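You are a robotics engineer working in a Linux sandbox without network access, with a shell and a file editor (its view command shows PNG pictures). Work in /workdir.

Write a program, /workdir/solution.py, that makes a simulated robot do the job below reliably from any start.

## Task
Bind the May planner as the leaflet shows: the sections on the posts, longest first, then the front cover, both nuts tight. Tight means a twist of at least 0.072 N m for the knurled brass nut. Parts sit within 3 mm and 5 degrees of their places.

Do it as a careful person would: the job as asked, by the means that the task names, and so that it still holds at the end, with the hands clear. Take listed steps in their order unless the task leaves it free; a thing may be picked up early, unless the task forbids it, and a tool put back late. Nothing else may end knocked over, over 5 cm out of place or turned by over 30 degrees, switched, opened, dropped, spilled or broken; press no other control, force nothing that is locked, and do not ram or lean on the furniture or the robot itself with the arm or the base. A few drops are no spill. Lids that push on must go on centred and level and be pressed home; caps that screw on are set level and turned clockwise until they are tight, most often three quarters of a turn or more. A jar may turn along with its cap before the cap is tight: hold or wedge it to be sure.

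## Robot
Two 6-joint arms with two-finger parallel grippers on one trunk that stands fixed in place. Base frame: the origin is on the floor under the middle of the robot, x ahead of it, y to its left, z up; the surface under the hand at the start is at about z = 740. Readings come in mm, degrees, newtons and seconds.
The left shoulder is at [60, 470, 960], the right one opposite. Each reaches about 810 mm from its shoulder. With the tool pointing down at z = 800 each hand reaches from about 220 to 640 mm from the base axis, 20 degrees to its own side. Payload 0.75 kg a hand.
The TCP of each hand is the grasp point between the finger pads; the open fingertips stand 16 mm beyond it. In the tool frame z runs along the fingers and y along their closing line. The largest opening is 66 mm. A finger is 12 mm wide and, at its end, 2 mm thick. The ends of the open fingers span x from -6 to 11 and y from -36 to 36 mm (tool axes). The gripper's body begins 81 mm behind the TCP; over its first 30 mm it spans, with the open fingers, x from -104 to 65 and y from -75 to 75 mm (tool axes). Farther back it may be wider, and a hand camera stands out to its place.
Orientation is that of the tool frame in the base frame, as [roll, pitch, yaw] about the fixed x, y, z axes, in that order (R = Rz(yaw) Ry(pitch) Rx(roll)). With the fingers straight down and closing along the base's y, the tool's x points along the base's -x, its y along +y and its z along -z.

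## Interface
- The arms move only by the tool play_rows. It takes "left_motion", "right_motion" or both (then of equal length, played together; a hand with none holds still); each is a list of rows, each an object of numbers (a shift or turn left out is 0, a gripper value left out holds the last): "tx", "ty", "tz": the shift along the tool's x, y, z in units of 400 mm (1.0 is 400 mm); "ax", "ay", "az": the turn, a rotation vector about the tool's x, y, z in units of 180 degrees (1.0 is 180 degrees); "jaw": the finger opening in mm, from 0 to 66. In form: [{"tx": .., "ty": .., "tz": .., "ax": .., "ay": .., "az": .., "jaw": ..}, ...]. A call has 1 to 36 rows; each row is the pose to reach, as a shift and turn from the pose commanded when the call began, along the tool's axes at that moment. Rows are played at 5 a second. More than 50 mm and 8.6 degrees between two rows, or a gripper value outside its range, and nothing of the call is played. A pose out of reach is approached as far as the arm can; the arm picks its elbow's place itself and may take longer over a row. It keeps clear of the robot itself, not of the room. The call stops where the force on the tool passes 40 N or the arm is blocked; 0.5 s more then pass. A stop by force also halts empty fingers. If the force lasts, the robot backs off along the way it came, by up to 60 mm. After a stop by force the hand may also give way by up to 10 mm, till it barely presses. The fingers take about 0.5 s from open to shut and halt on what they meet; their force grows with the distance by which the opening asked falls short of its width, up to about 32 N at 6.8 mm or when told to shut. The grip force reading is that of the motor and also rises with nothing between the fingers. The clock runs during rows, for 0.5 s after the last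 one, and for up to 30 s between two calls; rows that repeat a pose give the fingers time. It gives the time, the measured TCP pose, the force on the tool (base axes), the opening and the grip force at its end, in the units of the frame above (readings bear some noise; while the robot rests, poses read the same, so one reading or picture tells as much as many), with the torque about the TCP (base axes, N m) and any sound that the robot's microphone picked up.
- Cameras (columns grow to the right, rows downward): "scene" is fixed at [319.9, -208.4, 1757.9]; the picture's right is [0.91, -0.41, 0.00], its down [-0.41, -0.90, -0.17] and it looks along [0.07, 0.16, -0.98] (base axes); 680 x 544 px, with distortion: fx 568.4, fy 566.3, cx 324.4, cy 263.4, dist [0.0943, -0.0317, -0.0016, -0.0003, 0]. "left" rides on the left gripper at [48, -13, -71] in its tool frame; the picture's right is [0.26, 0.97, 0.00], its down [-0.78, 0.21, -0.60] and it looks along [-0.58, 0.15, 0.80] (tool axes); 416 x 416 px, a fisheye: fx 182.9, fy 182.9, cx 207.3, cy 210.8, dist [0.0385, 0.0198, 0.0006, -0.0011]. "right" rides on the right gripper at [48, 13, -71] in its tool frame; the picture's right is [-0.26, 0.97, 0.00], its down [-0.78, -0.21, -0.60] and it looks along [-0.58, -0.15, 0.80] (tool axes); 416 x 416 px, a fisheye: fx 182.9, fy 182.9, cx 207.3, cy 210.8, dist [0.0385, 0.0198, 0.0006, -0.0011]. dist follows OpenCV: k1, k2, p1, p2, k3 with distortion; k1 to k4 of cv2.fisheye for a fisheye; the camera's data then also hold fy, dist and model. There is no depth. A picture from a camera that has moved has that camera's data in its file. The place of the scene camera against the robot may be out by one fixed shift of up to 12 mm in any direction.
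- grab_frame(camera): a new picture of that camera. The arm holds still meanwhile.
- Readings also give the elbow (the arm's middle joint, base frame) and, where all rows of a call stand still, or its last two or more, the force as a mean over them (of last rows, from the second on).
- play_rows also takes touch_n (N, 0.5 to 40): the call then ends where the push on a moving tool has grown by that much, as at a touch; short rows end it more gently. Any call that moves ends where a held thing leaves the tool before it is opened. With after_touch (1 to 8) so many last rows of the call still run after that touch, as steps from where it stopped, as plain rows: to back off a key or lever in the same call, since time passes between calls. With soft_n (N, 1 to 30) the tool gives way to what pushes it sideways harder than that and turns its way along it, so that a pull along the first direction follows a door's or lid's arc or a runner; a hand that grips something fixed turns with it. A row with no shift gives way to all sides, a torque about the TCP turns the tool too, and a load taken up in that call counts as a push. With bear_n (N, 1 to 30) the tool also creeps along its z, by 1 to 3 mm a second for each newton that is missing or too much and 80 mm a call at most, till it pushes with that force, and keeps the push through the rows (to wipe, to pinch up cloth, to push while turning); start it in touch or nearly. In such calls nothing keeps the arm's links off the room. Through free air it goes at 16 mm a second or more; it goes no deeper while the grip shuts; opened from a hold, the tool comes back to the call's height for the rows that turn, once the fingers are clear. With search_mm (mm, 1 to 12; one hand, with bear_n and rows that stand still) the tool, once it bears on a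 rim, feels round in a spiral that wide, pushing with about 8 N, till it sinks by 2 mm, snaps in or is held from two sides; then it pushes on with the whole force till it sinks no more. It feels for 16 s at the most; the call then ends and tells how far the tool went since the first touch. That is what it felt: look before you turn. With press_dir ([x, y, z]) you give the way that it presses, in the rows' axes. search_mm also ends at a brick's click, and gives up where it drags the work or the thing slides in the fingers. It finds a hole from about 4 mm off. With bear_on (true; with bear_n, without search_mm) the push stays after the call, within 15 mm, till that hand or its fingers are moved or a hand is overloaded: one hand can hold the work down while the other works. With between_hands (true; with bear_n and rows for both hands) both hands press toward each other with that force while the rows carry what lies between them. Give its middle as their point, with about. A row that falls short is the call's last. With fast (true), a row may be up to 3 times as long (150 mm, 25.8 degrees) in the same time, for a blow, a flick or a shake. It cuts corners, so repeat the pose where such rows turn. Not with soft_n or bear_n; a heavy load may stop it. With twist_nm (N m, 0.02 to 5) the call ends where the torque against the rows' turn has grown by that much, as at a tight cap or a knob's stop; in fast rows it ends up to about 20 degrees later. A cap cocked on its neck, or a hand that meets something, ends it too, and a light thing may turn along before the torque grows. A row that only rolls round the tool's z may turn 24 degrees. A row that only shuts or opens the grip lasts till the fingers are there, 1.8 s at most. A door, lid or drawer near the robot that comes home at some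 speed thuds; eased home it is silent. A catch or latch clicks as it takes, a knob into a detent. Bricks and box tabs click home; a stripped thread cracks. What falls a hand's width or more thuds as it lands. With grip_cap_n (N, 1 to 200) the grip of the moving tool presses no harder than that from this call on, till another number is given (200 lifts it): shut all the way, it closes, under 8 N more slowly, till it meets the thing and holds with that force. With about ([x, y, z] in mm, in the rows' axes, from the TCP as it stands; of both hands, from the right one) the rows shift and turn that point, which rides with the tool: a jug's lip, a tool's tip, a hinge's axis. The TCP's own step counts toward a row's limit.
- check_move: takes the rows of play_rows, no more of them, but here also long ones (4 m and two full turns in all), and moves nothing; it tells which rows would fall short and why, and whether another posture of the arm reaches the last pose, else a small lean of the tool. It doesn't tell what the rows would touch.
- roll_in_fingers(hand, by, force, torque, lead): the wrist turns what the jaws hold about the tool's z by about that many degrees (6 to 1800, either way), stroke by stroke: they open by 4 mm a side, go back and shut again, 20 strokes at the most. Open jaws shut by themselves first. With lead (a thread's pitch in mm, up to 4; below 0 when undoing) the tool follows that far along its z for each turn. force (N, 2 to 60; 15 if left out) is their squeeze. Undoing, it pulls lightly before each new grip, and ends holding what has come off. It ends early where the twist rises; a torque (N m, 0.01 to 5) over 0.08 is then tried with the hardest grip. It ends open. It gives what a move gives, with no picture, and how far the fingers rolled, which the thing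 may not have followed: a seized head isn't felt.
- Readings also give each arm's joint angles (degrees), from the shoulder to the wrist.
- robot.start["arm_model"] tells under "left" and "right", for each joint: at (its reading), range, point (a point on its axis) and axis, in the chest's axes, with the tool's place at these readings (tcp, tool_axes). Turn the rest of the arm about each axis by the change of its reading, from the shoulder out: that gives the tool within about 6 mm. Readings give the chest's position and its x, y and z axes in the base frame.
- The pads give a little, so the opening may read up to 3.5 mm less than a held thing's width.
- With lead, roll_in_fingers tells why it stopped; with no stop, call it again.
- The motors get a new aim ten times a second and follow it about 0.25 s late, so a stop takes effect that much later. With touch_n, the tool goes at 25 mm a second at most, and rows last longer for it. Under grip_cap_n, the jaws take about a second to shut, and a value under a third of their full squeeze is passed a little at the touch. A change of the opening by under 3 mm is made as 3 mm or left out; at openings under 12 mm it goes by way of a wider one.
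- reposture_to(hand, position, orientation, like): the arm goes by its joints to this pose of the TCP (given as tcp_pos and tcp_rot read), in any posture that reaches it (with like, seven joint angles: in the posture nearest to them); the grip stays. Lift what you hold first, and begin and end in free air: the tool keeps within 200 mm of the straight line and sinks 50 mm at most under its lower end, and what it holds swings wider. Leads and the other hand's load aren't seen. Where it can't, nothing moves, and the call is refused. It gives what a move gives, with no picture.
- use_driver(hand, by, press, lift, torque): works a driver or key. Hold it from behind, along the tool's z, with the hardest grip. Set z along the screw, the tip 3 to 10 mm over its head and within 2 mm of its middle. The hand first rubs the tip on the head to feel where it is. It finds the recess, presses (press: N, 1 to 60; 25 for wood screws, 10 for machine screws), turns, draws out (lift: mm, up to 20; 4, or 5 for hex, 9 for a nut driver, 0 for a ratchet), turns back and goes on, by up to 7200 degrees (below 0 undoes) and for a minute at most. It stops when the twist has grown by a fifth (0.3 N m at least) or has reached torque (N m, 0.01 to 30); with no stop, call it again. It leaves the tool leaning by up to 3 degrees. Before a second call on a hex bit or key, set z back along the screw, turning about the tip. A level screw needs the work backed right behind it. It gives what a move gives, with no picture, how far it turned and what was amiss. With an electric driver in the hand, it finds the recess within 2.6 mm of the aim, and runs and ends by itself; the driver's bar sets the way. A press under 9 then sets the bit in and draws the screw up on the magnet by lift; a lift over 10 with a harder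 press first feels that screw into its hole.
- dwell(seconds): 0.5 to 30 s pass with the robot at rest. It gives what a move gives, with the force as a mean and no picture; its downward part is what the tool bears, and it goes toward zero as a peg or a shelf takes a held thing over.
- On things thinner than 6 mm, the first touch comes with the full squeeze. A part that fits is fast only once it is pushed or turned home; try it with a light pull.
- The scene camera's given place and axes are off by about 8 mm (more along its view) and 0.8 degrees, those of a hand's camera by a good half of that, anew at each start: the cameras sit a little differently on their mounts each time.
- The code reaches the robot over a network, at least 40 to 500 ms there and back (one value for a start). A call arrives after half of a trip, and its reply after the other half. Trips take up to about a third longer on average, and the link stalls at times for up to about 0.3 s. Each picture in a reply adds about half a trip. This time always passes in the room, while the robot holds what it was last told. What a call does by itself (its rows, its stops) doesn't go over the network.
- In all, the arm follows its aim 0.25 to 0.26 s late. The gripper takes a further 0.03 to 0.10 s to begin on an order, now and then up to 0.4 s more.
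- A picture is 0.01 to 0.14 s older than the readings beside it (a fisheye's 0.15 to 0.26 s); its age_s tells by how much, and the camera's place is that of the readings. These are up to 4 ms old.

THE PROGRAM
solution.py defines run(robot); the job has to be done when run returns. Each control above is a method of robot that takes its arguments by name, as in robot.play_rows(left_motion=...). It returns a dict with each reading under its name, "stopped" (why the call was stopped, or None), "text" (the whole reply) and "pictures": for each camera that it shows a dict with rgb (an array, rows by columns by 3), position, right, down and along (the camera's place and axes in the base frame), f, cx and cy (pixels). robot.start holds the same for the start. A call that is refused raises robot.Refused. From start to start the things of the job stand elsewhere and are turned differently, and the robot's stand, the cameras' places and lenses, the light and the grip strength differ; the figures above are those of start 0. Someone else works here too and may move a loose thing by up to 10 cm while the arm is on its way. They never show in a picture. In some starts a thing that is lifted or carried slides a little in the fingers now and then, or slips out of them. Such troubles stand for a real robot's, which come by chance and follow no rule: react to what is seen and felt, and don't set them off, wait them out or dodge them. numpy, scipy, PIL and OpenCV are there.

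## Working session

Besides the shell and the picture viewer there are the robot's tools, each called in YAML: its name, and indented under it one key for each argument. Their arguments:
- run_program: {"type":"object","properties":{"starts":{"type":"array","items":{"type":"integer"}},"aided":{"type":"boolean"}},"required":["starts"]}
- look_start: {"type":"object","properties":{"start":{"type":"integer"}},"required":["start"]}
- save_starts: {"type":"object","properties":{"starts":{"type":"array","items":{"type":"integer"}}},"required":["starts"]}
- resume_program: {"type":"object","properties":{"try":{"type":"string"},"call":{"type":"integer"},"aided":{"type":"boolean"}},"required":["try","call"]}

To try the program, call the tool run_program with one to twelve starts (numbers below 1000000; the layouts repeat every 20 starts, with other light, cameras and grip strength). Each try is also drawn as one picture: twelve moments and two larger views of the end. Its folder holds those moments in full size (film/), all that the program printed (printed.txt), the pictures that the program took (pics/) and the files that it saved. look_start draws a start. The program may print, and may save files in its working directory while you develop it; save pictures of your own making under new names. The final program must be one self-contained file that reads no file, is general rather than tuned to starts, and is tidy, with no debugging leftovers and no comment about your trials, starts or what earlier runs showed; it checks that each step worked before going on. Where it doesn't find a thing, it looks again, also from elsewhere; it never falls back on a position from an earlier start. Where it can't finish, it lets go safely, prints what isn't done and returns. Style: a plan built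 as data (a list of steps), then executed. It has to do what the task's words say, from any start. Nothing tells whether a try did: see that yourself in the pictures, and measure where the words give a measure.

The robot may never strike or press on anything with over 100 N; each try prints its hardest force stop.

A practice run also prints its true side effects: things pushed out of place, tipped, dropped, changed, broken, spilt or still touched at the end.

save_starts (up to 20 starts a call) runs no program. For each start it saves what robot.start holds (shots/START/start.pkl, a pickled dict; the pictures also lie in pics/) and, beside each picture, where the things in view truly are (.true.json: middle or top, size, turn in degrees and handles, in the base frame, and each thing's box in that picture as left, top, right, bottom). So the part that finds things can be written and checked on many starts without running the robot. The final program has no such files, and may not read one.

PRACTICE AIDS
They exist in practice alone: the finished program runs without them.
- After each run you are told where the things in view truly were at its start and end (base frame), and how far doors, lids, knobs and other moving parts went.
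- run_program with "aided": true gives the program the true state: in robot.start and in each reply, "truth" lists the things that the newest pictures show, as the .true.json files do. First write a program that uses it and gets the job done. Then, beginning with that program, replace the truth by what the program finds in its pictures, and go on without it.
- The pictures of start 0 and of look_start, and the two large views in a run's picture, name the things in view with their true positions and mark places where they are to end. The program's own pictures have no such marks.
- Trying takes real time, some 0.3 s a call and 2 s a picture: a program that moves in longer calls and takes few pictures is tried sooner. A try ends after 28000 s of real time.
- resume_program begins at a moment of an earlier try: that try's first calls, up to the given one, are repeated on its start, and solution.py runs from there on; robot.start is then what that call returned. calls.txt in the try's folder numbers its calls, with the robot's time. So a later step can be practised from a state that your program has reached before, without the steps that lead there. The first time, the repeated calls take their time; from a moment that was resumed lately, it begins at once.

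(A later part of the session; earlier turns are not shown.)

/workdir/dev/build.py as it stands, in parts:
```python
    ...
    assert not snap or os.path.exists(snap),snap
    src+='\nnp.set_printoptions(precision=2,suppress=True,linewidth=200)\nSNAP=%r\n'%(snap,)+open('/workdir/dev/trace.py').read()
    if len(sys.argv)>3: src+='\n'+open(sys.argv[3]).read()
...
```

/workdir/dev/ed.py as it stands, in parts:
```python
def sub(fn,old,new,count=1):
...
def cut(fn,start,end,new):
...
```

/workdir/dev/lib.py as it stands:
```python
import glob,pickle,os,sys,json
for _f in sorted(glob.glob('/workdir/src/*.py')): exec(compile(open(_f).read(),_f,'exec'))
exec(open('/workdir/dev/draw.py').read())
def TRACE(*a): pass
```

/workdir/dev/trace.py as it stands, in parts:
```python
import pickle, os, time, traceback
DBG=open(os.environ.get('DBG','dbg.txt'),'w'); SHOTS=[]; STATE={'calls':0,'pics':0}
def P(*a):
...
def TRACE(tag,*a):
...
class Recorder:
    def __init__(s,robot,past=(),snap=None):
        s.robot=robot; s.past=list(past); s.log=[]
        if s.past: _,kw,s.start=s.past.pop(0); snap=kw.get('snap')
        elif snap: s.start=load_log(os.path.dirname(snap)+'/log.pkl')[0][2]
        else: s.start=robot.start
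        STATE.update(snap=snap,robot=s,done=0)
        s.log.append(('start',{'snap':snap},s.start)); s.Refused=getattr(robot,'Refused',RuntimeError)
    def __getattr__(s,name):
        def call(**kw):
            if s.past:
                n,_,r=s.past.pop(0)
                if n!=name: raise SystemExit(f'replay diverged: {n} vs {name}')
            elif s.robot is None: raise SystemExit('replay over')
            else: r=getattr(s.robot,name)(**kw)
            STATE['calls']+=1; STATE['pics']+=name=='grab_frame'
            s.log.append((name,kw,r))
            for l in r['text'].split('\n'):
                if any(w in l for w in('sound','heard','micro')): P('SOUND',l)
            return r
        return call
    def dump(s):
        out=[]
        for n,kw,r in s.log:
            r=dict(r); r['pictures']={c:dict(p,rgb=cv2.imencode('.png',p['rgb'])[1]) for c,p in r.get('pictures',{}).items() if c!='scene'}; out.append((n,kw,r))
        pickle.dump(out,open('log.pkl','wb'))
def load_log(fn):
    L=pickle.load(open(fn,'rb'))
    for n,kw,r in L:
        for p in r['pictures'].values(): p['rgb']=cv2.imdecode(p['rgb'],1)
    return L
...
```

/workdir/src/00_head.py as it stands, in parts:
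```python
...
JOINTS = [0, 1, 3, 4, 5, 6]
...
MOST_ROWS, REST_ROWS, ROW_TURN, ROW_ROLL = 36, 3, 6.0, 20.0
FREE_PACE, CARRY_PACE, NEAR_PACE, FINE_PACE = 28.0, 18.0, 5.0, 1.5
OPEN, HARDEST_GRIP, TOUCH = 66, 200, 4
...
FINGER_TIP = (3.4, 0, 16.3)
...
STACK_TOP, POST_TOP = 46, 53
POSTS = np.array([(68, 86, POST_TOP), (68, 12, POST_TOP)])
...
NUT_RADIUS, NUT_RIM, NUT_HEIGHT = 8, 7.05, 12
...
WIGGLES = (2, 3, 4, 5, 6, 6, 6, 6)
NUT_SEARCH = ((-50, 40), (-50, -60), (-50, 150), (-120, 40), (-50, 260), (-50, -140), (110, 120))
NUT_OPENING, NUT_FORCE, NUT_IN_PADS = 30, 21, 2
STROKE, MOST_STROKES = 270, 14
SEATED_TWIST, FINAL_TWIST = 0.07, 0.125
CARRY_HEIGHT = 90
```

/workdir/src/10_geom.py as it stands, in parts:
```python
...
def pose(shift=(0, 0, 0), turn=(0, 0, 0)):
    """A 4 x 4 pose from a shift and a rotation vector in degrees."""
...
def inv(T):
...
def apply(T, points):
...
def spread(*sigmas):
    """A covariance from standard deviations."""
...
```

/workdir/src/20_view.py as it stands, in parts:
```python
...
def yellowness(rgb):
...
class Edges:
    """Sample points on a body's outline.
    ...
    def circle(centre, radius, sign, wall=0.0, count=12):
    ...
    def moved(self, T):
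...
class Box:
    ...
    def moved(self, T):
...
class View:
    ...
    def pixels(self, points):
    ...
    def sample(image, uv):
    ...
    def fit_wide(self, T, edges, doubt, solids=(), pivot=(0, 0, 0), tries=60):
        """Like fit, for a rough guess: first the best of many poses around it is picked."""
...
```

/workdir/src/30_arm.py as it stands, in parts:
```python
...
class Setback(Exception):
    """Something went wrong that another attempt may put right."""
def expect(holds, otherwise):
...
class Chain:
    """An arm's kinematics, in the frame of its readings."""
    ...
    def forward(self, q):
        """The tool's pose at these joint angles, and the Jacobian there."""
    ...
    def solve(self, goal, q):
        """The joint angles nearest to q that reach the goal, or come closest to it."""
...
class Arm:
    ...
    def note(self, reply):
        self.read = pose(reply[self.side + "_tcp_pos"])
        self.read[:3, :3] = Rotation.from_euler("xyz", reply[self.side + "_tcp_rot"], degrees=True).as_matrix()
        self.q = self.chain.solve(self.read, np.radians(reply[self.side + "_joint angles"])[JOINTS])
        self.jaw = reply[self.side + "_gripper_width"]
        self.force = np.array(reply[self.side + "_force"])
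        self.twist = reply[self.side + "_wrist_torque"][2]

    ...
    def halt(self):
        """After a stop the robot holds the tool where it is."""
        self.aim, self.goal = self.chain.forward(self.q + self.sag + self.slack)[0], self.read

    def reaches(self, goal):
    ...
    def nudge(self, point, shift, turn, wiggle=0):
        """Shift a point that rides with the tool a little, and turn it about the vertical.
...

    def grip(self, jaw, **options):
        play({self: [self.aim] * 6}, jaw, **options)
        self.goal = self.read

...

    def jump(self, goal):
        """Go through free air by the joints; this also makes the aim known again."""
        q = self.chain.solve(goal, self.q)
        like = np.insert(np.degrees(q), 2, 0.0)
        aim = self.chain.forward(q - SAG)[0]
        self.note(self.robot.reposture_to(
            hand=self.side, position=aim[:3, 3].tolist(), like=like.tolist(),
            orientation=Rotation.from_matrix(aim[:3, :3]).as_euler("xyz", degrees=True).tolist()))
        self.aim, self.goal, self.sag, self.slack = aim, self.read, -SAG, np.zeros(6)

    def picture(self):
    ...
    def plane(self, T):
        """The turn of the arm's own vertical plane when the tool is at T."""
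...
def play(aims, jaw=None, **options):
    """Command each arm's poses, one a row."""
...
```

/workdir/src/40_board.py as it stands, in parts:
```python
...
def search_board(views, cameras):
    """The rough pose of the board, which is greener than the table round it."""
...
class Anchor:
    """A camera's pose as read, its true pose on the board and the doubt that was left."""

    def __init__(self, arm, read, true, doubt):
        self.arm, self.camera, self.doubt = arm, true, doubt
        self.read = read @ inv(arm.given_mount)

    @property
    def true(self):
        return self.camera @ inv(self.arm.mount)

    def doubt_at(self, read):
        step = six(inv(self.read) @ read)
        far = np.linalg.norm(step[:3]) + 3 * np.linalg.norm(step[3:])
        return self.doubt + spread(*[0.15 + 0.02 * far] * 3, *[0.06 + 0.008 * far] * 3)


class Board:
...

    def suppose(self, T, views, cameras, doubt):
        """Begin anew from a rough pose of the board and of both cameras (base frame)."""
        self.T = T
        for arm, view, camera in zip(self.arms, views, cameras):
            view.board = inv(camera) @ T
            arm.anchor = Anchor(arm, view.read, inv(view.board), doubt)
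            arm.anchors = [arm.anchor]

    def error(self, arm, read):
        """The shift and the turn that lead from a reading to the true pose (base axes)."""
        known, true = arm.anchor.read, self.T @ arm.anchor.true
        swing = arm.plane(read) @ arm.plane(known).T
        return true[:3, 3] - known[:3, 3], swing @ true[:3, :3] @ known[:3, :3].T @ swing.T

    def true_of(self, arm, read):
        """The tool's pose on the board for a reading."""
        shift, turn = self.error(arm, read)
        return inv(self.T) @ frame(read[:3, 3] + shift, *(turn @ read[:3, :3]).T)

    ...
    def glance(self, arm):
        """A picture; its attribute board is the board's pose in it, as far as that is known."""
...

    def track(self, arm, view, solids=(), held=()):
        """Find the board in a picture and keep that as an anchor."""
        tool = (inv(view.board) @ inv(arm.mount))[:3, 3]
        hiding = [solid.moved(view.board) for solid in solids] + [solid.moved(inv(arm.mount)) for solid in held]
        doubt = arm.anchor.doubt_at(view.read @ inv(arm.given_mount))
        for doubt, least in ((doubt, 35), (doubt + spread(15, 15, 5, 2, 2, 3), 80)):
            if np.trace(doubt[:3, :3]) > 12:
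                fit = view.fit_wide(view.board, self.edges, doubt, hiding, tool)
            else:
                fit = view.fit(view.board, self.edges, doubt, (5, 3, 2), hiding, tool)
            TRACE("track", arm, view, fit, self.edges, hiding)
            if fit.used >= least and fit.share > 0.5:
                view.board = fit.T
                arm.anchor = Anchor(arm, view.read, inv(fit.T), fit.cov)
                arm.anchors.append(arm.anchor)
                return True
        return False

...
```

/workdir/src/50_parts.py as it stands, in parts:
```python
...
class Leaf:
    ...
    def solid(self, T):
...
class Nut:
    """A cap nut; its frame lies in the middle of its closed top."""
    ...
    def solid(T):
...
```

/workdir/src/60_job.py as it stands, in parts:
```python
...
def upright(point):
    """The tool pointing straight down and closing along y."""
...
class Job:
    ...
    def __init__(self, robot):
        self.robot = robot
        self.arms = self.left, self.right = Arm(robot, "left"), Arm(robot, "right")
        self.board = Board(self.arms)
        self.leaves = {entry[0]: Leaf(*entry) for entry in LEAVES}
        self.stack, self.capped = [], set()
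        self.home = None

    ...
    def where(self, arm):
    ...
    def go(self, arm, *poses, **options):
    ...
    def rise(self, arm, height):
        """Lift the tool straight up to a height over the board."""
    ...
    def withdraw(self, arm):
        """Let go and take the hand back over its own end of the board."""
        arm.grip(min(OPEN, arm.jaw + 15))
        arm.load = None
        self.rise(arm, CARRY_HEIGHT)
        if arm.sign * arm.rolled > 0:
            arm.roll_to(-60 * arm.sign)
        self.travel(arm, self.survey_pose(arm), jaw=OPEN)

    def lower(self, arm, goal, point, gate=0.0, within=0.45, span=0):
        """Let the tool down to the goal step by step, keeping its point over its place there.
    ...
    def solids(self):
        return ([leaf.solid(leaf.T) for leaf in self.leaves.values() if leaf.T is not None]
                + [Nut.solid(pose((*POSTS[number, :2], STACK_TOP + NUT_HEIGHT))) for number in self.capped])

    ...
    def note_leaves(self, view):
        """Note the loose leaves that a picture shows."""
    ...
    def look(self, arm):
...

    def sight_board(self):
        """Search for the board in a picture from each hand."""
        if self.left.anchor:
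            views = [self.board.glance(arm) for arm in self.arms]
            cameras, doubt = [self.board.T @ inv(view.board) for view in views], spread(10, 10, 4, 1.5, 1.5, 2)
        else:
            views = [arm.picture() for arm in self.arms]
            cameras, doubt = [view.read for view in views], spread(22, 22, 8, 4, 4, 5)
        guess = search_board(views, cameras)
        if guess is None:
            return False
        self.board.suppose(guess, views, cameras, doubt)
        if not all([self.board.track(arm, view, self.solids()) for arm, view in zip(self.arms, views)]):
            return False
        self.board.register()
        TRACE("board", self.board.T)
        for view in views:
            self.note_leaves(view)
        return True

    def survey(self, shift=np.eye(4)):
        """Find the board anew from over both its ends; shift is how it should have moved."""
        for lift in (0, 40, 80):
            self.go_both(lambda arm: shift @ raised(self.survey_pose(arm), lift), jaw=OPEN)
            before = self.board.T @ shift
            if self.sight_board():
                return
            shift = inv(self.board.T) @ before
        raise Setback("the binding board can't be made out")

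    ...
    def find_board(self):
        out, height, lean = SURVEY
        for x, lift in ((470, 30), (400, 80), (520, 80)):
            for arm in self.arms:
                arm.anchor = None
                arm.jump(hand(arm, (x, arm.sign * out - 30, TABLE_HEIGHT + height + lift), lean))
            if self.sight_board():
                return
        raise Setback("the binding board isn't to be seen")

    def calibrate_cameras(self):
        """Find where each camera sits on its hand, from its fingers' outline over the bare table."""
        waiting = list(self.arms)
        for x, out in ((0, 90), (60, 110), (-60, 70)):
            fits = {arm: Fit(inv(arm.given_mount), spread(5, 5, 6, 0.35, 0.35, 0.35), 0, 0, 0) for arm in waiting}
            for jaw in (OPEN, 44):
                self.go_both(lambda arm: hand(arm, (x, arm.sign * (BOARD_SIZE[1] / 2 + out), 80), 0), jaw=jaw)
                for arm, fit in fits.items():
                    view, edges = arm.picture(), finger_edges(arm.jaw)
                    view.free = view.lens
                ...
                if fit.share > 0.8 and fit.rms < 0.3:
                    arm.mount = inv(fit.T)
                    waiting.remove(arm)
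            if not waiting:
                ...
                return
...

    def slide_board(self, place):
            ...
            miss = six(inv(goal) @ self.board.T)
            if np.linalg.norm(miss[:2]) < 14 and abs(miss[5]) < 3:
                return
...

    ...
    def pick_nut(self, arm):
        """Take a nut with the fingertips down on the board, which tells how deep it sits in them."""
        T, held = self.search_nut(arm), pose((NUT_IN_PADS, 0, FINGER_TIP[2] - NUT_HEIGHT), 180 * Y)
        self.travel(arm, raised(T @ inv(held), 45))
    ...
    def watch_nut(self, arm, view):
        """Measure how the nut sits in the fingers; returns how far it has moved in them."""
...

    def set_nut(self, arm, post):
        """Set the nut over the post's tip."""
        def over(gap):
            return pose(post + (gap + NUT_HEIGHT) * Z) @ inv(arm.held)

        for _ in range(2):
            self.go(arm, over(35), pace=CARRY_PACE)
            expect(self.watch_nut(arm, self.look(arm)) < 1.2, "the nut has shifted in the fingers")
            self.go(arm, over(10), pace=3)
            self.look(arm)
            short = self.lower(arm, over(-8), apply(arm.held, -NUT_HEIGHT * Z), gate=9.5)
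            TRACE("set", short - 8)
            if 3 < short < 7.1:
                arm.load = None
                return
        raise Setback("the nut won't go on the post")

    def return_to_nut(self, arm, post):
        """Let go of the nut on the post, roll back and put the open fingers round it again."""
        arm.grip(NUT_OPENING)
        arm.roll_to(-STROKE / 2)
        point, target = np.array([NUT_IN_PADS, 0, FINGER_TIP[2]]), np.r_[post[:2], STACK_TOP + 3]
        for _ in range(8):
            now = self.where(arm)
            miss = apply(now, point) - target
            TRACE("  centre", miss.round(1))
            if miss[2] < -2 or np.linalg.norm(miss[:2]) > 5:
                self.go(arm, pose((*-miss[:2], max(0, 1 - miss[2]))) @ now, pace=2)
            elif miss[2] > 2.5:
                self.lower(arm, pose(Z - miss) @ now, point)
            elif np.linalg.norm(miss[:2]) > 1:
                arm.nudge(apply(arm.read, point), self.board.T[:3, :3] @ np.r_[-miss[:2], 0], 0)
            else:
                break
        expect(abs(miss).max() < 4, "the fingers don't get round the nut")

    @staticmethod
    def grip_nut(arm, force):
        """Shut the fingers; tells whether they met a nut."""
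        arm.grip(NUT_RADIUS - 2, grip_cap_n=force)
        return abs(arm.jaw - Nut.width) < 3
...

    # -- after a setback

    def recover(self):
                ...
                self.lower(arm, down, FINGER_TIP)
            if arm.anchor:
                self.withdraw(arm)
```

```bash
cd /workdir && grep -h "\] set " runs/020_*/dbg.txt runs/019_*/dbg.txt runs/018_*/dbg.txt | awk '{printf "%.2f ", $3}'; echo; cat runs/0{19,20}_*/printed.txt | grep -v "^$" | sed 's/put the .* on the posts/put LEAF/; s/row [0-9]*/row/' | sort | uniq -c | sort -rn | head -30; sed -n '/^\[612/,/^\[626/p' runs/020_start9/dbg.txt
```

```text
-1.77 -1.06 -2.07 -1.36 -1.89 -2.55 -1.97 -1.98 -1.07 9.77 9.54 9.98 9.30 10.01 9.45 -1.76 -1.60 -1.80 -1.61 -1.83 6.89 5.96 5.80 -1.78 0.00 
     10 Trying to put LEAF: row steps farther than a row can; nothing moved
      6 Trying to screw the second nut tight: the arm doesn't follow
      5 Trying to put LEAF: stopped in row (left hand): the held thing left the tool; the commanded pose is now the measured one
      4 Trying to screw the first nut tight: the nut won't go on the post
      4 The planner is bound.
      3 Trying to screw the second nut tight: no loose nut is to be seen
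      3 Trying to put LEAF: the blue section doesn't lie on the stack
      3 Not done: put LEAF; bring the posts within upright reach; screw the first nut tight; screw the second nut tight; slide the board back to its place
      2 Trying to slide the board back to its place: the board won't slide to its place
      2 Trying to screw the second nut tight: the nut has come off its post
      2 Trying to screw the first nut tight: the nut has shifted in the fingers
      2 Trying to put LEAF: the yellow section doesn't lie on the stack
      2 Trying to put LEAF: stopped in row (right hand): the held thing left the tool; the commanded pose is now the measured one
      2 Not done: screw the second nut tight; slide the board back to its place
      2 Not done: screw the first nut tight; screw the second nut tight; slide the board back to its place
      1 Trying to screw the second nut tight: the fingers don't get round the nut
      1 Trying to screw the first nut tight: the nut isn't where it was
      1 Trying to screw the first nut tight: the nut isn't on the post
      1 Trying to screw the first nut tight: the nut has come off its post
      1 Trying to screw the first nut tight: the fingers missed the nut on its post
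      1 Trying to screw the first nut tight: the fingers don't get round the nut
      1 Trying to put LEAF: the red section isn't where it was
      1 Trying to put LEAF: the purple section doesn't lie on the stack
[612/106]   low [-0.4 -2.6 14.8] yaw -0.47 push -0.5 lag 3.1
[613/106]   low [ 1.  -1.2 10.9] yaw -0.36 push 0.6 lag 2.1
[614/106]   low [-0.1  1.5  8.7] yaw 0.04 push 1.7 lag 0.9
[615/106]   low [-0.1  1.4  8.6] yaw 0.04 push 2.6 lag 0.6
[616/106]   low [ 0.4 -0.3  8.5] yaw 0.04 push 0.4 lag 0.4
[617/106]   low [ 0.1 -0.5  8.3] yaw 0.04 push 0.2 lag 0.1
[618/106]   low [ 0.5 -1.   7.4] yaw 0.04 push -0.5 lag 0.0
[619/106]   low [ 0.1 -0.3  6.5] yaw 0.04 push 1.8 lag 0.6
[620/106]   low [ 0.1 -0.3  6.4] yaw 0.04 push 2.2 lag 1.9
[621/106]   low [ 0.2 -0.4  6.4] yaw 0.04 push 8.2 lag 3.0
[621/106] set -1.613642085696256
[622/106] stroke 15.2 0.04 [-3.4  4.5  5. ]
[624/106]   centre [-0.8 -1.9 -2.1]
[625/106]   centre [-1.6  0.4 -1.5]
[625/106] SETBACK the arm doesn't follow
[633/107] track left 88/89 0.11 at [60. 15. 66.] inn [ 0.3  0.3  0.2 -0.   0.1  0. ] sig [0.1 0.2 0.1]
[635/107]   centre [-7.9 -3.8  1.6]
[636/107]   centre [ 3.3 -2.2  4.4]
[636/107]   low [ 3.3 -2.2  3.4] yaw 0.00 push 0.0 lag 0.0
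[637/107]   low [ 4.  -2.3  2.7] yaw 0.01 push 0.7 lag 2.7
[638/107]   low [ 1.6 -0.2 -1.5] yaw -0.01 push 0.2 lag 0.6
[638/107]   centre [ 1.6 -0.2 -0.5]
[639/107]   centre [ 0.1  0.2 -0.8]
[641/107] stroke 14.2 0.04 [ 0.2 -1.4  4. ]
[643/107]   centre [-1.7  1.8 -1.8]
[644/107]   centre [ 0.1 -0.7 -2. ]
[645/107]   centre [-0.7  2.6 -2.5]
[646/107]   centre [ 0.2 -2.3  5.8]
[646/107]   low [ 0.2 -2.3  4.8] yaw 0.00 push 0.0 lag 0.0
[647/107]   low [ 1.5 -3.6  4.6] yaw -0.09 push 0.3 lag 3.3
[648/107]   low [-0.5 -1.2 -1.1] yaw -0.11 push 0.7 lag 0.4
[648/107]   centre [-0.5 -1.2 -0.1]
[649/107]   centre [-0.2  1.2 -2.1]
[650/107]   centre [-0.  -0.3 -0.4]
[652/107] stroke 14.1 0.04 [ 1.5 -1.8  5.6]
[654/107]   centre [-2.6 -3.5 -1.8]
[655/107]   centre [ 0.5 -1.  -2. ]
[656/107]   centre [-1.9  1.7 -2.2]
[657/107]   centre [-1.1  0.8  0.5]
[658/107]   centre [ 0.7 -0.6  2.3]
[660/107] stroke 14.2 0.09 [-2.1  2.4  2. ]
[662/107]   centre [ 1.1 -1.3 -1.7]
[663/107]   centre [-0.2 -0.4 -2.7]
[664/107]   centre [-0.5  0.1 -1.5]
[666/107] stroke 14.4 0.03 [ 1.1 -0.8 -2.9]
[668/107]   centre [ 3.5 -2.5  6.4]
[668/107]   low [ 3.5 -2.5  5.4] yaw 0.00 push 0.4 lag 0.0
[669/107]   low [ 2.3 -1.4  1.5] yaw 0.40 push 0.4 lag 0.0
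[670/107]   low [ 0.9 -1.   1.8] yaw 0.40 push 0.6 lag 1.8
[671/107]   low [0.7 0.1 0.4] yaw 0.40 push 1.4 lag 1.9
[672/107]   low [-1.1  0.5  0.3] yaw 0.11 push 1.5 lag 1.4
[672/107]   centre [-1.1  0.5  1.3]
[673/107]   centre [-1.1  0.6  1.5]
[674/107]   centre [ 0.6 -0.4  1.6]
[676/107] stroke 14.2 0.05 [-0.9  0.5 -0.4]
[678/107]   centre [ 2.7 -0.2  2.9]
[678/107]   low [ 2.7 -0.2  1.9] yaw 0.00 push 0.9 lag 0.0
[679/107]   low [1.4 1.  2.2] yaw 0.30 push 0.4 lag 2.2
[680/107]   low [ 1.5 -0.2  3.1] yaw 0.30 push 2.1 lag 4.9
[681/107]   low [ 2.4 -1.2  1.2] yaw 0.31 push 2.9 lag 5.1
[682/107]   low [-0.8  0.1 -3. ] yaw 0.11 push 1.5 lag 1.1
[682/107]   centre [-0.8  0.1 -2. ]
[684/107] stroke stopped 14.1 -0.09 -42.0
[686/107]   centre [-0.7  1.7 -1.4]
[686/107] SETBACK the arm doesn't follow
[696/108] track left 71/89 0.12 at [58. 12. 64.] inn [-0.4  0.3  0.4 -0.   0.1 -0. ] sig [0.1 0.2 0.1]
[698/108]   centre [-10.5  -9.1  -1.3]
[699/108]   centre [ 1.7 -0.8 -2.6]
[700/108]   centre [ 0.5  0.4 -2.6]
[701/108]   centre [ 0.2  0.5 -2.7]
[702/108]   centre [-0.3  0.8 -2.2]
[703/108]   centre [-1.5  1.8  0.8]
[703/108] SETBACK the arm doesn't follow
[713/109] track left 64/87 0.11 at [58. 11. 65.] inn [ 0.1 -0.2  0.2 -0.   0.   0. ] sig [0.2 0.2 0.2]
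[715/109]   centre [-10.6  -8.9  -1.3]
[716/109]   centre [ 1.7 -2.1 -2.1]
[717/109]   centre [-0.6  0.3 -2.4]
[718/109]   centre [1.7 2.4 2.7]
[718/109]   low [1.7 2.4 1.7] yaw 0.00 push 0.0 lag 0.0
[718/109] SETBACK the arm doesn't follow
[728/110] track left 70/88 0.16 at [61. 14. 64.] inn [ 0.1 -0.3  0.2 -0.  -0.   0.1] sig [0.1 0.1 0.1]
[730/110]   centre [-7.5 -7.2 -1. ]
[731/110]   centre [-0.2 -5.  -1.7]
[731/110] SETBACK the arm doesn't follow
[741/111] track left 74/89 0.08 at [61. 16. 63.] inn [ 0.2 -0.  -0.1 -0.  -0.  -0. ] sig [0.1 0.1 0.1]
[743/111]   centre [-9.6 -8.6 -1.1]
[744/111]   centre [-5.3 -8.2 -1.9]
[745/111]   centre [ 1.3  0.3 -2.1]
[746/111]   centre [ 0.8  0.2 -1.9]
[747/111] SETBACK the nut has come off its post
```

```bash
cd /workdir && cat > /tmp/lead.py <<'E'
import sys
exec(open('/workdir/dev/lib.py').read())
np.set_printoptions(precision=2,suppress=True,linewidth=200)
L=pickle.load(open(f'/workdir/runs/{sys.argv[1]}/log.pkl','rb')); a,b=int(sys.argv[2]),int(sys.argv[3]); side=sys.argv[4]
ch=Chain(L[0][2],side)
def rd(r):
    T=pose(r[side+'_tcp_pos']); T[:3,:3]=Rotation.from_euler('xyz',r[side+'_tcp_rot'],degrees=True).as_matrix(); return T
cmd=rd(L[0][2])
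for i,(n,kw,r) in enumerate(L):
    if n=='reposture_to' and kw['hand']==side:
        cmd=pose(kw['position']); cmd[:3,:3]=Rotation.from_euler('xyz',kw['orientation'],degrees=True).as_matrix()
    m=kw.get(side+'_motion')
    if m:
        l=m[-1]; cmd=cmd@pose(np.array([l['tx'],l['ty'],l['tz']])*400,np.array([l['ax'],l['ay'],l['az']])*180)
        if r['stopped']: cmd=rd(r)
        if a<=i<=b:
            q=ch.solve(rd(r),np.radians(r[side+'_joint angles'])[JOINTS])
            print(i,r['clock'],len(m),rd(r)[:3,3],'lead',(cmd-rd(r))[:3,3],np.degrees(ch.solve(cmd,q)-q),'F',r[side+'_force'],'STOP' if r['stopped'] else '')
E
python /tmp/lead.py 020_start8 50 82 left; python /tmp/lead.py 020_start4 489 530 left | awk 'NR<8 || NR>28'
```

```text
50 101.6 3 [355.1 259.6 776.7] lead [-0.09 -2.9   1.96] [ 0.5  -0.32 -0.01 -0.08 -0.23  0.16] F [0.4, 0.6, 1.7] 
51 103.1 3 [355.2 259.5 775.8] lead [-0.13 -2.77  1.36] [ 0.46 -0.19 -0.05 -0.01 -0.2  -0.06] F [-0.2, 0.0, 0.8] 
52 104.5 3 [354.9 259.6 773.9] lead [ 0.12 -2.75  1.76] [ 0.48 -0.27 -0.05 -0.15 -0.23 -0.01] F [0.2, -0.2, 2.3] 
53 106.0 3 [355.3 259.7 772.7] lead [-0.15 -2.84  1.46] [ 0.39 -0.15 -0.15  0.06  0.05 -0.06] F [0.0, -0.6, 1.5] 
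54 107.3 2 [355.1 259.6 771.7] lead [-0.05 -2.78  1.72] [ 0.31 -0.19 -0.12  0.28  0.08 -0.18] F [-0.5, -0.1, 1.3] 
55 109.9 6 [354.6 259.1 771.5] lead [ 0.45 -2.28  1.92] [ 0.28 -0.23 -0.14  0.01  0.04  0.04] F [1.2, 1.2, 4.1] 
56 111.4 3 [353.6 259.2 784.8] lead [ 6.49 -5.84 11.62] [ 0.43 -1.57 -0.48 -0.09 -0.21  0.34] F [0.2, 0.5, -2.8] 
57 113.4 6 [352.8 260.2 837.3] lead [ 6.67 -6.3  12.54] [ 0.26 -1.3  -0.98  0.33  0.19 -0.17] F [0.3, 0.0, -0.7] 
58 115.5 19 [385.7 166.8 837.9] lead [0. 0. 0.] [ 0.  0. -0. -0.  0.  0.] F [-2.6, 0.8, 0.1] STOP
59 117.7 6 [385.1 166.5 838.1] lead [ 0.6  0.3 -0.2] [ 0.02 -0.01  0.04 -0.26 -0.2   0.29] F [-0.9, -0.1, 1.0] 
60 121.6 15 [397.6 335.2 928.3] lead [2.76 1.32 5.13] [-0.08 -0.48 -0.58 -0.54  0.22  0.4 ] F [0.9, 0.1, -0.8] 
63 127.4 5 [396.8 334.  921.5] lead [ 1.26 -1.43 -1.26] [ 0.52  0.55 -0.66 -0.82  0.19  0.72] F [-1.0, 1.7, 1.2] 
65 129.9 5 [396.  333.3 923.1] lead [ 2.4  -2.3   6.82] [ 0.59 -0.79 -0.58 -0.65 -0.08  0.64] F [0.6, -0.9, -1.8] 
66 133.1 12 [365.4 223.  837.2] lead [ 1.8  -2.38 -1.19] [ 0.22  0.53 -0.59 -0.19 -0.06  0.41] F [-1.6, 1.1, 1.3] 
68 137.0 12 [369.  221.  796.9] lead [-1.42  4.18 -4.81] [-0.36  0.58  0.16 -0.4   0.19  0.02] F [-0.3, -0.4, 0.6] 
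70 139.9 7 [368.3 223.6 780.1] lead [-2.52  3.99 -5.17] [-0.35  0.56  0.42  0.22 -0.07 -0.49] F [0.3, -0.6, 1.8] 
71 141.6 4 [367.  223.2 775.7] lead [-2.1   4.02 -4.02] [-0.23  0.33  0.45 -0.34 -0.2   0.41] F [-0.3, 0.1, 1.3] 
72 143.2 3 [367.  223.3 775.2] lead [-1.62  3.97 -5.02] [-0.3   0.53  0.39 -0.05 -0.32  0.25] F [-1.0, 0.6, 1.0] 
73 144.7 3 [366.8 223.7 773.1] lead [-1.21  3.55 -4.43] [-0.23  0.45  0.37 -0.16 -0.43  0.24] F [-0.8, 0.9, 1.0] 
74 145.9 2 [367.5 222.7 771.9] lead [-1.58  4.35 -4.5 ] [-0.24  0.43  0.35 -0.6  -0.23  0.47] F [1.0, 0.5, 1.0] 
75 148.4 6 [368.2 223.6 771.4] lead [-2.28  3.45 -4.  ] [-0.21  0.4   0.33 -0.23 -0.02  0.19] F [0.0, -0.1, 2.8] 
76 149.9 3 [368.2 223.9 784.8] lead [2.91 0.59 5.21] [-0.18 -0.76 -0.1  -0.62  0.18  0.57] F [0.7, -0.2, -1.4] 
77 151.9 6 [366.4 225.  837.1] lead [ 4.97 -1.1   7.2 ] [-0.11 -0.74 -0.56 -0.46  0.11  0.32] F [-0.1, 0.6, -2.3] 
78 156.0 16 [444.    8.  837.8] lead [-1.33 -3.63  0.81] [ 0.29  0.24 -0.56  0.14  0.06  0.27] F [-3.9, 2.5, 0.2] 
80 159.5 10 [447.9   4.7 826.1] lead [ 0.22  2.53 -4.67] [-0.3   0.21  0.53  0.48 -0.3  -0.38] F [0.4, -1.2, 0.5] 
82 161.8 4 [445.6   8.1 817.6] lead [2.9  0.81 0.27] [-0.22 -0.06  0.12 -0.02 -0.49 -0.04] F [-2.7, 3.6, -0.3] 
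489 1084.0 15 [463.4 163.4 812.1] lead [ 3.39 -1.34 10.99] [-0.09 -1.18 -0.11 -0.06  0.02  0.34] F [-0.9, -0.1, -0.2] 
490 1086.8 6 [463.  163.3 812. ] lead [ 3.79 -1.24 11.09] [-0.05 -1.19 -0.1  -0.3  -0.05  0.19] F [0.1, 0.1, 0.4] 
491 1090.1 15 [463.3 162.4 811.8] lead [0. 0. 0.] [ 0.  0. -0.  0.  0. -0.] F [-0.3, -0.7, 0.6] STOP
492 1092.5 6 [463.4 161.9 811.8] lead [-0.1  0.5  0. ] [ 0.01  0.05 -0.08 -0.13  0.22 -0.34] F [0.9, -1.0, -0.7] 
493 1094.9 7 [463.8 162.3 811.8] lead [-0.5  0.1  0. ] [ 0.    0.06 -0.12  0.06  0.28 -0.1 ] F [0.6, -1.5, -0.4] 
494 1096.6 3 [463.  163.6 811.3] lead [-0.91 -0.07  0.52] [ 0.01  0.09 -0.28  0.19  0.59 -0.56] F [2.2, -1.4, 0.0] 
495 1098.4 4 [462.3 163.4 811.3] lead [-0.21  0.13  0.52] [-0.01  0.1  -0.29  0.04  0.5  -0.81] F [1.3, -1.0, -1.5] 
517 1138.9 4 [463.7 164.4 811.9] lead [-1.61 -0.87 -0.08] [ 0.2  -0.03  0.08 -0.02  0.11 -0.99] F [0.9, 0.4, -0.5] 
518 1140.7 4 [463.7 164.6 811.9] lead [-1.61 -1.07 -0.08] [ 0.21 -0.04  0.09 -0.    0.05 -1.18] F [0.4, -1.0, 0.3] 
519 1143.1 6 [463.  164.3 812. ] lead [-0.91 -0.77 -0.18] [ 0.21 -0.01  0.06 -0.22 -0.02 -0.48] F [0.5, -0.4, 0.1] 
520 1144.7 3 [461.5 165.7 818.4] lead [ 3.69 -3.02 10.43] [-0.01 -1.03 -0.3   0.06 -0.18 -0.39] F [-0.7, -0.8, -0.5] 
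521 1146.5 4 [461.8 165.4 829.9] lead [ 3.34 -2.66 10.88] [-0.02 -1.11 -0.23  0.06 -0.17 -0.55] F [0.3, -0.1, -1.4] 
522 1147.9 2 [461.7 165.7 838.1] lead [ 3.31 -2.84 10.71] [ 0.   -0.98 -0.44  0.06  0.01 -0.54] F [0.2, -0.4, -0.5] 
523 1149.7 4 [461.9 165.4 838.9] lead [ 3.11 -2.54  9.91] [-0.01 -0.98 -0.27  0.06 -0.16 -0.54] F [0.9, -0.3, -0.9] 
524 1154.9 21 [393.5 453.3 926.9] lead [3.34 1.83 1.6 ] [ 0.27  0.19 -0.88 -0.93  0.08  0.56] F [1.1, 0.2, -1.1] 
525 1160.7 24 [344.5 115.5 865.7] lead [ 0.89 -2.13 -1.86] [-0.04  0.61 -0.63  0.31  0.14 -0.87] F [-1.9, 0.6, 0.3] 
527 1165.0 10 [347.4  14.8 871.2] lead [-2.88 -1.18  0.04] [ 0.19 -0.21  0.38  0.37 -0.26 -0.24] F [-1.0, 2.9, 0.2] 
529 1170.4 16 [343.2 227.3 874.6] lead [1.9  2.01 1.4 ] [-0.5  -0.27  0.09  0.17 -0.08 -1.26] F [1.5, -2.2, -0.4] 
```

```bash
cd /workdir && cp -r src /tmp/src_020 && cat > /tmp/p1.py <<'E'
exec(open('/workdir/dev/ed.py').read())
sub('00_head.py','''NUT_OPENING, NUT_FORCE, NUT_IN_PADS = 30, 21, 2
STROKE, MOST_STROKES = 270, 14
SEATED_TWIST, FINAL_TWIST = 0.07, 0.125
''','''NUT_OPENING, NUT_FORCE, RUNNING_FORCE = 30, 21, 15
NUT_AXIS = np.array([2, 0, FINGER_TIP[2]])  # where a held nut's axis passes between the fingertips
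TURNING_HEIGHT = STACK_TOP + 5.5
STROKE, THREAD_TURN, MOST_TURN = 270, 2000, 4000
SLIP_TWIST, AMPLE_TWIST = 0.085, 0.13
''')
sub('30_arm.py','''self.twist = reply[self.side + "_wrist_torque"][2]''','''self.twist = -self.read[:3, 2] @ reply[self.side + "_wrist_torque"]''')
sub('30_arm.py','''        """After a stop the robot holds the tool where it is."""
        self.aim, self.goal = self.chain.forward(self.q + self.sag + self.slack)[0], self.read
''','''        """After a stop the robot holds the tool where it is, and takes that as the aim."""
        self.aim, self.goal, self.sag = self.read, self.read, -self.slack
''')
cut('30_arm.py','    def grip(self, jaw','    def jump(','''    def heave(self, height=None):
        """Raise the aim by the shoulder alone; with no height, just so that it neither pushes nor pulls."""
        q = self.chain.solve(self.aim, self.q)
        q[1] = self.q[1] + self.sag[1] if height is None else q[1] + height / self.chain.forward(q)[1][2, 1]
        play({self: [self.chain.forward(q)[0]] * 2})
        self.goal = self.read

    def grip(self, jaw, **options):
        play({self: [self.aim] * 6}, jaw, **options)
        self.goal = self.read

    def roll(self, turn, rest=1):
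        """Roll the tool clockwise, by its last joint alone."""
        count = max(1, int(np.ceil(abs(turn) / ROW_ROLL)))
        aims = [self.aim @ pose(turn=turn * (k + 1) / count * Z) for k in range(count)]
        play({self: aims + aims[-1:] * rest})
        self.goal = self.read

    def roll_to(self, angle):
        self.roll(angle - self.rolled)

''')
sub('60_job.py','self.stack, self.capped = [], set()','self.stack, self.turned = [], {}')
sub('60_job.py','for number in self.capped])','for number in self.turned])')
sub('60_job.py','arm.grip(min(OPEN, arm.jaw + 15))','arm.grip(min(OPEN, arm.jaw + 25))')
sub('60_job.py','pose((NUT_IN_PADS, 0, FINGER_TIP[2] - NUT_HEIGHT), 180 * Y)','pose(NUT_AXIS - NUT_HEIGHT * Z, 180 * Y)')
sub('60_job.py','''if np.linalg.norm(miss[:2]) < 14 and abs(miss[5]) < 3:''','''if np.linalg.norm(miss[:2]) < (25 if place is None else 14) and abs(miss[5]) < 3:''')
cut('60_job.py','    def set_nut(','    # -- after a setback','''    def set_nut(self, arm, post):
        """Set the nut over the post's tip, which it takes in by a good millimetre."""
        def over(gap):
            return pose(post + (gap + NUT_HEIGHT) * Z) @ inv(arm.held)

        for _ in range(2):
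            self.go(arm, over(35), pace=CARRY_PACE)
            expect(self.watch_nut(arm, self.look(arm)) < 1.2, "the nut has shifted in the fingers")
            self.go(arm, over(10), pace=3)
            self.look(arm)
            foot = apply(arm.held, -NUT_HEIGHT * Z)
            met = sunk = 8 - self.lower(arm, over(-8), foot, gate=9.5)
            if -1.5 < met < 1.4:
                arm.nudge(apply(arm.read, foot), np.zeros(3), 0, WIGGLES[0])
                sunk = post[2] - apply(self.where(arm), foot)[2]
            TRACE("set", met, sunk)
            if max(sunk - 0.7, sunk - met - 0.9) > 0 and sunk < 5:
                arm.load = None
                return
            self.rise(arm, CARRY_HEIGHT)
        raise Setback("the nut won't go on the post")

    def meet_nut(self, arm, place):
        """Bring the open fingers round the nut that stands there, with their tips clear of the cover."""
        heaved, nudges = False, 0
        for _ in range(16):
            miss = apply(self.where(arm), NUT_AXIS) - (*place[:2], TURNING_HEIGHT)
            TRACE("  centre", miss.round(1), arm.force)
            expect(np.linalg.norm(miss[:2]) < 9 and arm.push < 3 * TOUCH, "the fingers don't get round the nut")
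            if abs(miss[2]) > 2:
                arm.heave(-3 * np.sign(miss[2]))
                heaved = True
            elif heaved:
                arm.heave()
                heaved = False
            elif np.linalg.norm(miss[:2]) > 1.4 and nudges < 4:
                arm.nudge(apply(arm.read, NUT_AXIS), self.board.T[:3, :3] @ np.r_[-0.8 * miss[:2], 0], 0)
                nudges += 1
            else:
                return
        raise Setback("the fingers don't settle round the nut")

    def reach_for_nut(self, arm, number):
        """Come down on a nut that was left on its post."""
        post = POSTS[number]
        for height, pace in ((65, CARRY_PACE), (40, NEAR_PACE)):
            self.go(arm, upright(post + height * Z), pace=pace, jaw=NUT_OPENING)
            view = self.board.glance(arm)
            expect(self.board.track(arm, view, self.solids()), "the board isn't where it was")
        if not bears_nut(view, post):
            del self.turned[number]
            raise Setback("the nut has come off its post")
        arm.roll_to(-STROKE / 2)
        now = self.where(arm)
        self.lower(arm, pose((*post[:2], TURNING_HEIGHT + 1) - apply(now, NUT_AXIS)) @ now, NUT_AXIS, 11, 1.5)
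        arm.heave()
        self.meet_nut(arm, post)

    def roll_back(self, arm):
        """Let go of the nut on its post and make ready for the next stroke."""
        place = apply(self.where(arm), NUT_AXIS)
        arm.heave()
        arm.grip(NUT_OPENING)
        arm.roll_to(-STROKE / 2)
        self.meet_nut(arm, place)

    @staticmethod
    def grip_nut(arm, force):
        arm.grip(0, grip_cap_n=force)
        expect(abs(arm.jaw - Nut.width) < 3, "the fingers missed the nut on its post")

    def tighten_nut(self, arm):
        """Make a stroke in small steps with the hardest grip; tells whether the nut got tight.

        It is tight once it takes ample twist, over the joint's own friction, or enough
        twist while it stands still, so that its corners force the fingers apart.
        """
        idle, twists, jaws = [], [], []
        for _ in range(7):
            arm.roll(1.5, rest=2)
            idle.append(arm.twist)
        self.grip_nut(arm, HARDEST_GRIP)
        while arm.rolled < STROKE / 2:
            arm.roll(3.5, rest=2)
            twists.append(arm.twist - np.mean(idle[1:]))
            jaws.append(arm.jaw)
            twist = sum(twists[-4:]) / 4
            if twist >= AMPLE_TWIST or twist >= SLIP_TWIST and arm.jaw > min(jaws) + 0.6:
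                TRACE("tight", np.round(idle, 2), np.round(twists, 2), jaws)
                return True
        TRACE("loose", np.round(idle, 2), np.round(twists, 2), jaws)
        return False

    def fasten(self, number):
        arm = self.left
        if number in self.turned:
            self.reach_for_nut(arm, number)
        else:
            self.pick_nut(arm)
            self.set_nut(arm, POSTS[number])
            self.turned[number] = STROKE / 2 - arm.rolled
            arm.roll_to(STROKE / 2)
            self.roll_back(arm)
        while self.turned[number] < THREAD_TURN:
            self.grip_nut(arm, RUNNING_FORCE)
            arm.roll_to(STROKE / 2)
            self.turned[number] += STROKE
            TRACE("stroke", self.turned[number], arm.jaw, arm.twist, arm.force, apply(self.where(arm), NUT_AXIS))
            self.roll_back(arm)
        while not self.tighten_nut(arm):
            self.turned[number] += STROKE
            expect(self.turned[number] < MOST_TURN, "the nut doesn't get tight")
            self.roll_back(arm)
        arm.heave()
        self.withdraw(arm)

''')
# anchors in the base frame
sub('40_board.py','''"""A camera's pose as read, its true pose on the board and the doubt that was left."""''','''"""A camera's pose as read, its true pose as the board shows it and the doubt that was left."""''')
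cut('40_board.py','    def suppose(','    def true_of(','''    def error(self, arm, read):
        """The shift and the turn that lead from a reading to the true pose (base axes)."""
        known, true = arm.anchor.read, arm.anchor.true
        swing = arm.plane(read) @ arm.plane(known).T
        return true[:3, 3] - known[:3, 3], swing @ true[:3, :3] @ known[:3, :3].T @ swing.T

''')
cut('40_board.py','    def track(',None,'''    def locate(self, arm, view, doubt, solids, held=(), least=35):
        """The board's fit to a picture, or None."""
        tool = (inv(view.board) @ inv(arm.mount))[:3, 3]
        hiding = [solid.moved(view.board) for solid in solids] + [solid.moved(inv(arm.mount)) for solid in held]
        if np.trace(doubt[:3, :3]) > 12:
            fit = view.fit_wide(view.board, self.edges, doubt, hiding, tool)
        else:
            fit = view.fit(view.board, self.edges, doubt, (5, 3, 2), hiding, tool)
        TRACE("track", arm, view, fit, self.edges, hiding)
        return fit if fit.used >= least and fit.share > 0.5 else None

    def track(self, arm, view, solids, held=()):
        """Find the board near its place in a picture and keep that as an anchor; tells whether it was found."""
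        doubt = arm.anchor.doubt_at(arm.read)
        fit = self.locate(arm, view, doubt, solids, held)
        if fit is None:
            fit = self.locate(arm, view, doubt + spread(15, 15, 5, 2, 2, 3), solids, held, 80)
            if fit is None:
                return False
            tool = inv(arm.mount)[:3, 3]
            expect(np.linalg.norm(apply(inv(fit.T), tool) - apply(inv(view.board), tool)) < 10, "the board has moved")
        view.board = fit.T
        arm.anchor = Anchor(arm, view.read, self.T @ inv(fit.T), fit.cov)
        arm.anchors.append(arm.anchor)
        return True

    def find(self, solids):
        """Search for the board in a picture from each hand, far apart; returns the pictures, or None."""
        if all(arm.anchors for arm in self.arms):
            views = [self.glance(arm) for arm in self.arms]
            cameras, doubt = [self.T @ inv(view.board) for view in views], spread(10, 10, 4, 1.5, 1.5, 2)
        else:
            views = [arm.picture() for arm in self.arms]
            cameras, doubt = [view.read for view in views], spread(22, 22, 8, 4, 4, 5)
        guess, fits = search_board(views, cameras), []
        if guess is None:
            return None
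        for arm, view, camera in zip(self.arms, views, cameras):
            view.board = inv(camera) @ guess
            fits.append(self.locate(arm, view, doubt, solids, least=80)
                        or self.locate(arm, view, doubt + spread(15, 15, 5, 2, 2, 3), solids, least=80))
        if None in fits:
            return None
        read = np.array([arm.read[:3, 3] for arm in self.arms])
        true = np.array([inv(arm.mount @ fit.T)[:3, 3] for arm, fit in zip(self.arms, fits)])
        a, b = read[0] - read[1], true[0] - true[1]
        before, self.T = self.T, pose(turn=np.degrees(np.arctan2(a[1], a[0]) - np.arctan2(b[1], b[0])) * Z)
        self.T[:3, 3] = (read - apply(self.T, true)).mean(0)
        for arm, view, fit in zip(self.arms, views, fits):
            still = np.linalg.norm((self.T - before)[:3, 3]) < 60
            for anchor in arm.anchors:
                anchor.doubt = anchor.doubt + spread(1, 1, 1, 0.1, 0.1, 0.2)
            view.board, arm.anchor = fit.T, Anchor(arm, view.read, self.T @ inv(fit.T), fit.cov)
            arm.anchors = arm.anchors * still + [arm.anchor]
        TRACE("board", self.T)
        return views
''')
cut('60_job.py','    def sight_board(','    def survey(','''    def sight_board(self):
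        """Find the board and the loose leaves on it."""
        views = self.board.find(self.solids())
        for view in views or ():
            self.note_leaves(view)
        return views is not None

''')
sub('60_job.py','''            before = self.board.T @ shift
            if self.sight_board():
                return
            shift = inv(self.board.T) @ before
''','''            if self.sight_board():
                return
''')
sub('60_job.py','''                arm.anchor = None
''','')
sub('60_job.py','''                arm.mount = inv(fit.T)
                    waiting.remove(arm)''','''                arm.mount = inv(fit.T)
                    waiting.remove(arm)''')
sub('60_job.py','''            if arm.anchor:
                self.withdraw(arm)
''','''            if arm.anchor:
                self.withdraw(arm)
        if self.home is not None:
            self.survey()
''')
open('/workdir/src/50_parts.py','a').write('''

def bears_nut(view, post):
    """Whether the picture shows a nut on this post: brass all round it, against the cover."""
    def brass(radius, z):
        ring = Edges.circle((*post[:2], z), radius, 1, count=24).point
        return np.median(yellowness(view.sample(view.rgb, view.pixels(apply(view.board, ring)))))

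    TRACE("bears", brass(4.5, POST_TOP + 2), brass(NUT_RADIUS + 2, STACK_TOP))
    return brass(4.5, POST_TOP + 2) > 0.4
''')
t=open('/workdir/dev/trace.py').read()
t=t.replace("SHOTS=[];","SHOTS=[] if os.environ.get('DBG') else __import__('collections').deque(maxlen=0);")
t=t.replace("s.log.append(('start',{'snap':snap},s.start))","s.log.append(('start',{'snap':snap},pack(s.start)))")
t=t.replace("s.log.append((name,kw,r))","s.log.append((name,kw,pack(r)))")
a=t.index("    def dump(s):"); b=t.index("def load_log")
t=t[:a]+'''    def dump(s): pickle.dump(s.log,open('log.pkl','wb'))
def pack(r):
    r=dict(r); r['pictures']={c:dict(p,rgb=cv2.imencode('.png',p['rgb'])[1]) for c,p in r.get('pictures',{}).items() if c!='scene'}; return r
'''+t[b:]
open('/workdir/dev/trace.py','w').write(t)
E
python /tmp/p1.py && grep -n "capped\|suppose\|register" src/*.py; python - <<'E'
import pickle
L=pickle.load(open('/workdir/runs/020_start4/log.pkl','rb'))
for i in (10,11,12,13,14,50,51): print(i,L[i][0],list(L[i][2]['pictures']))
E
ls runs/020_start4/pics | wc -l
```

```text
10 grab_frame ['right']
11 play_rows []
12 grab_frame ['left']
13 grab_frame ['right']
14 play_rows []
50 play_rows []
51 play_rows []
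202
```

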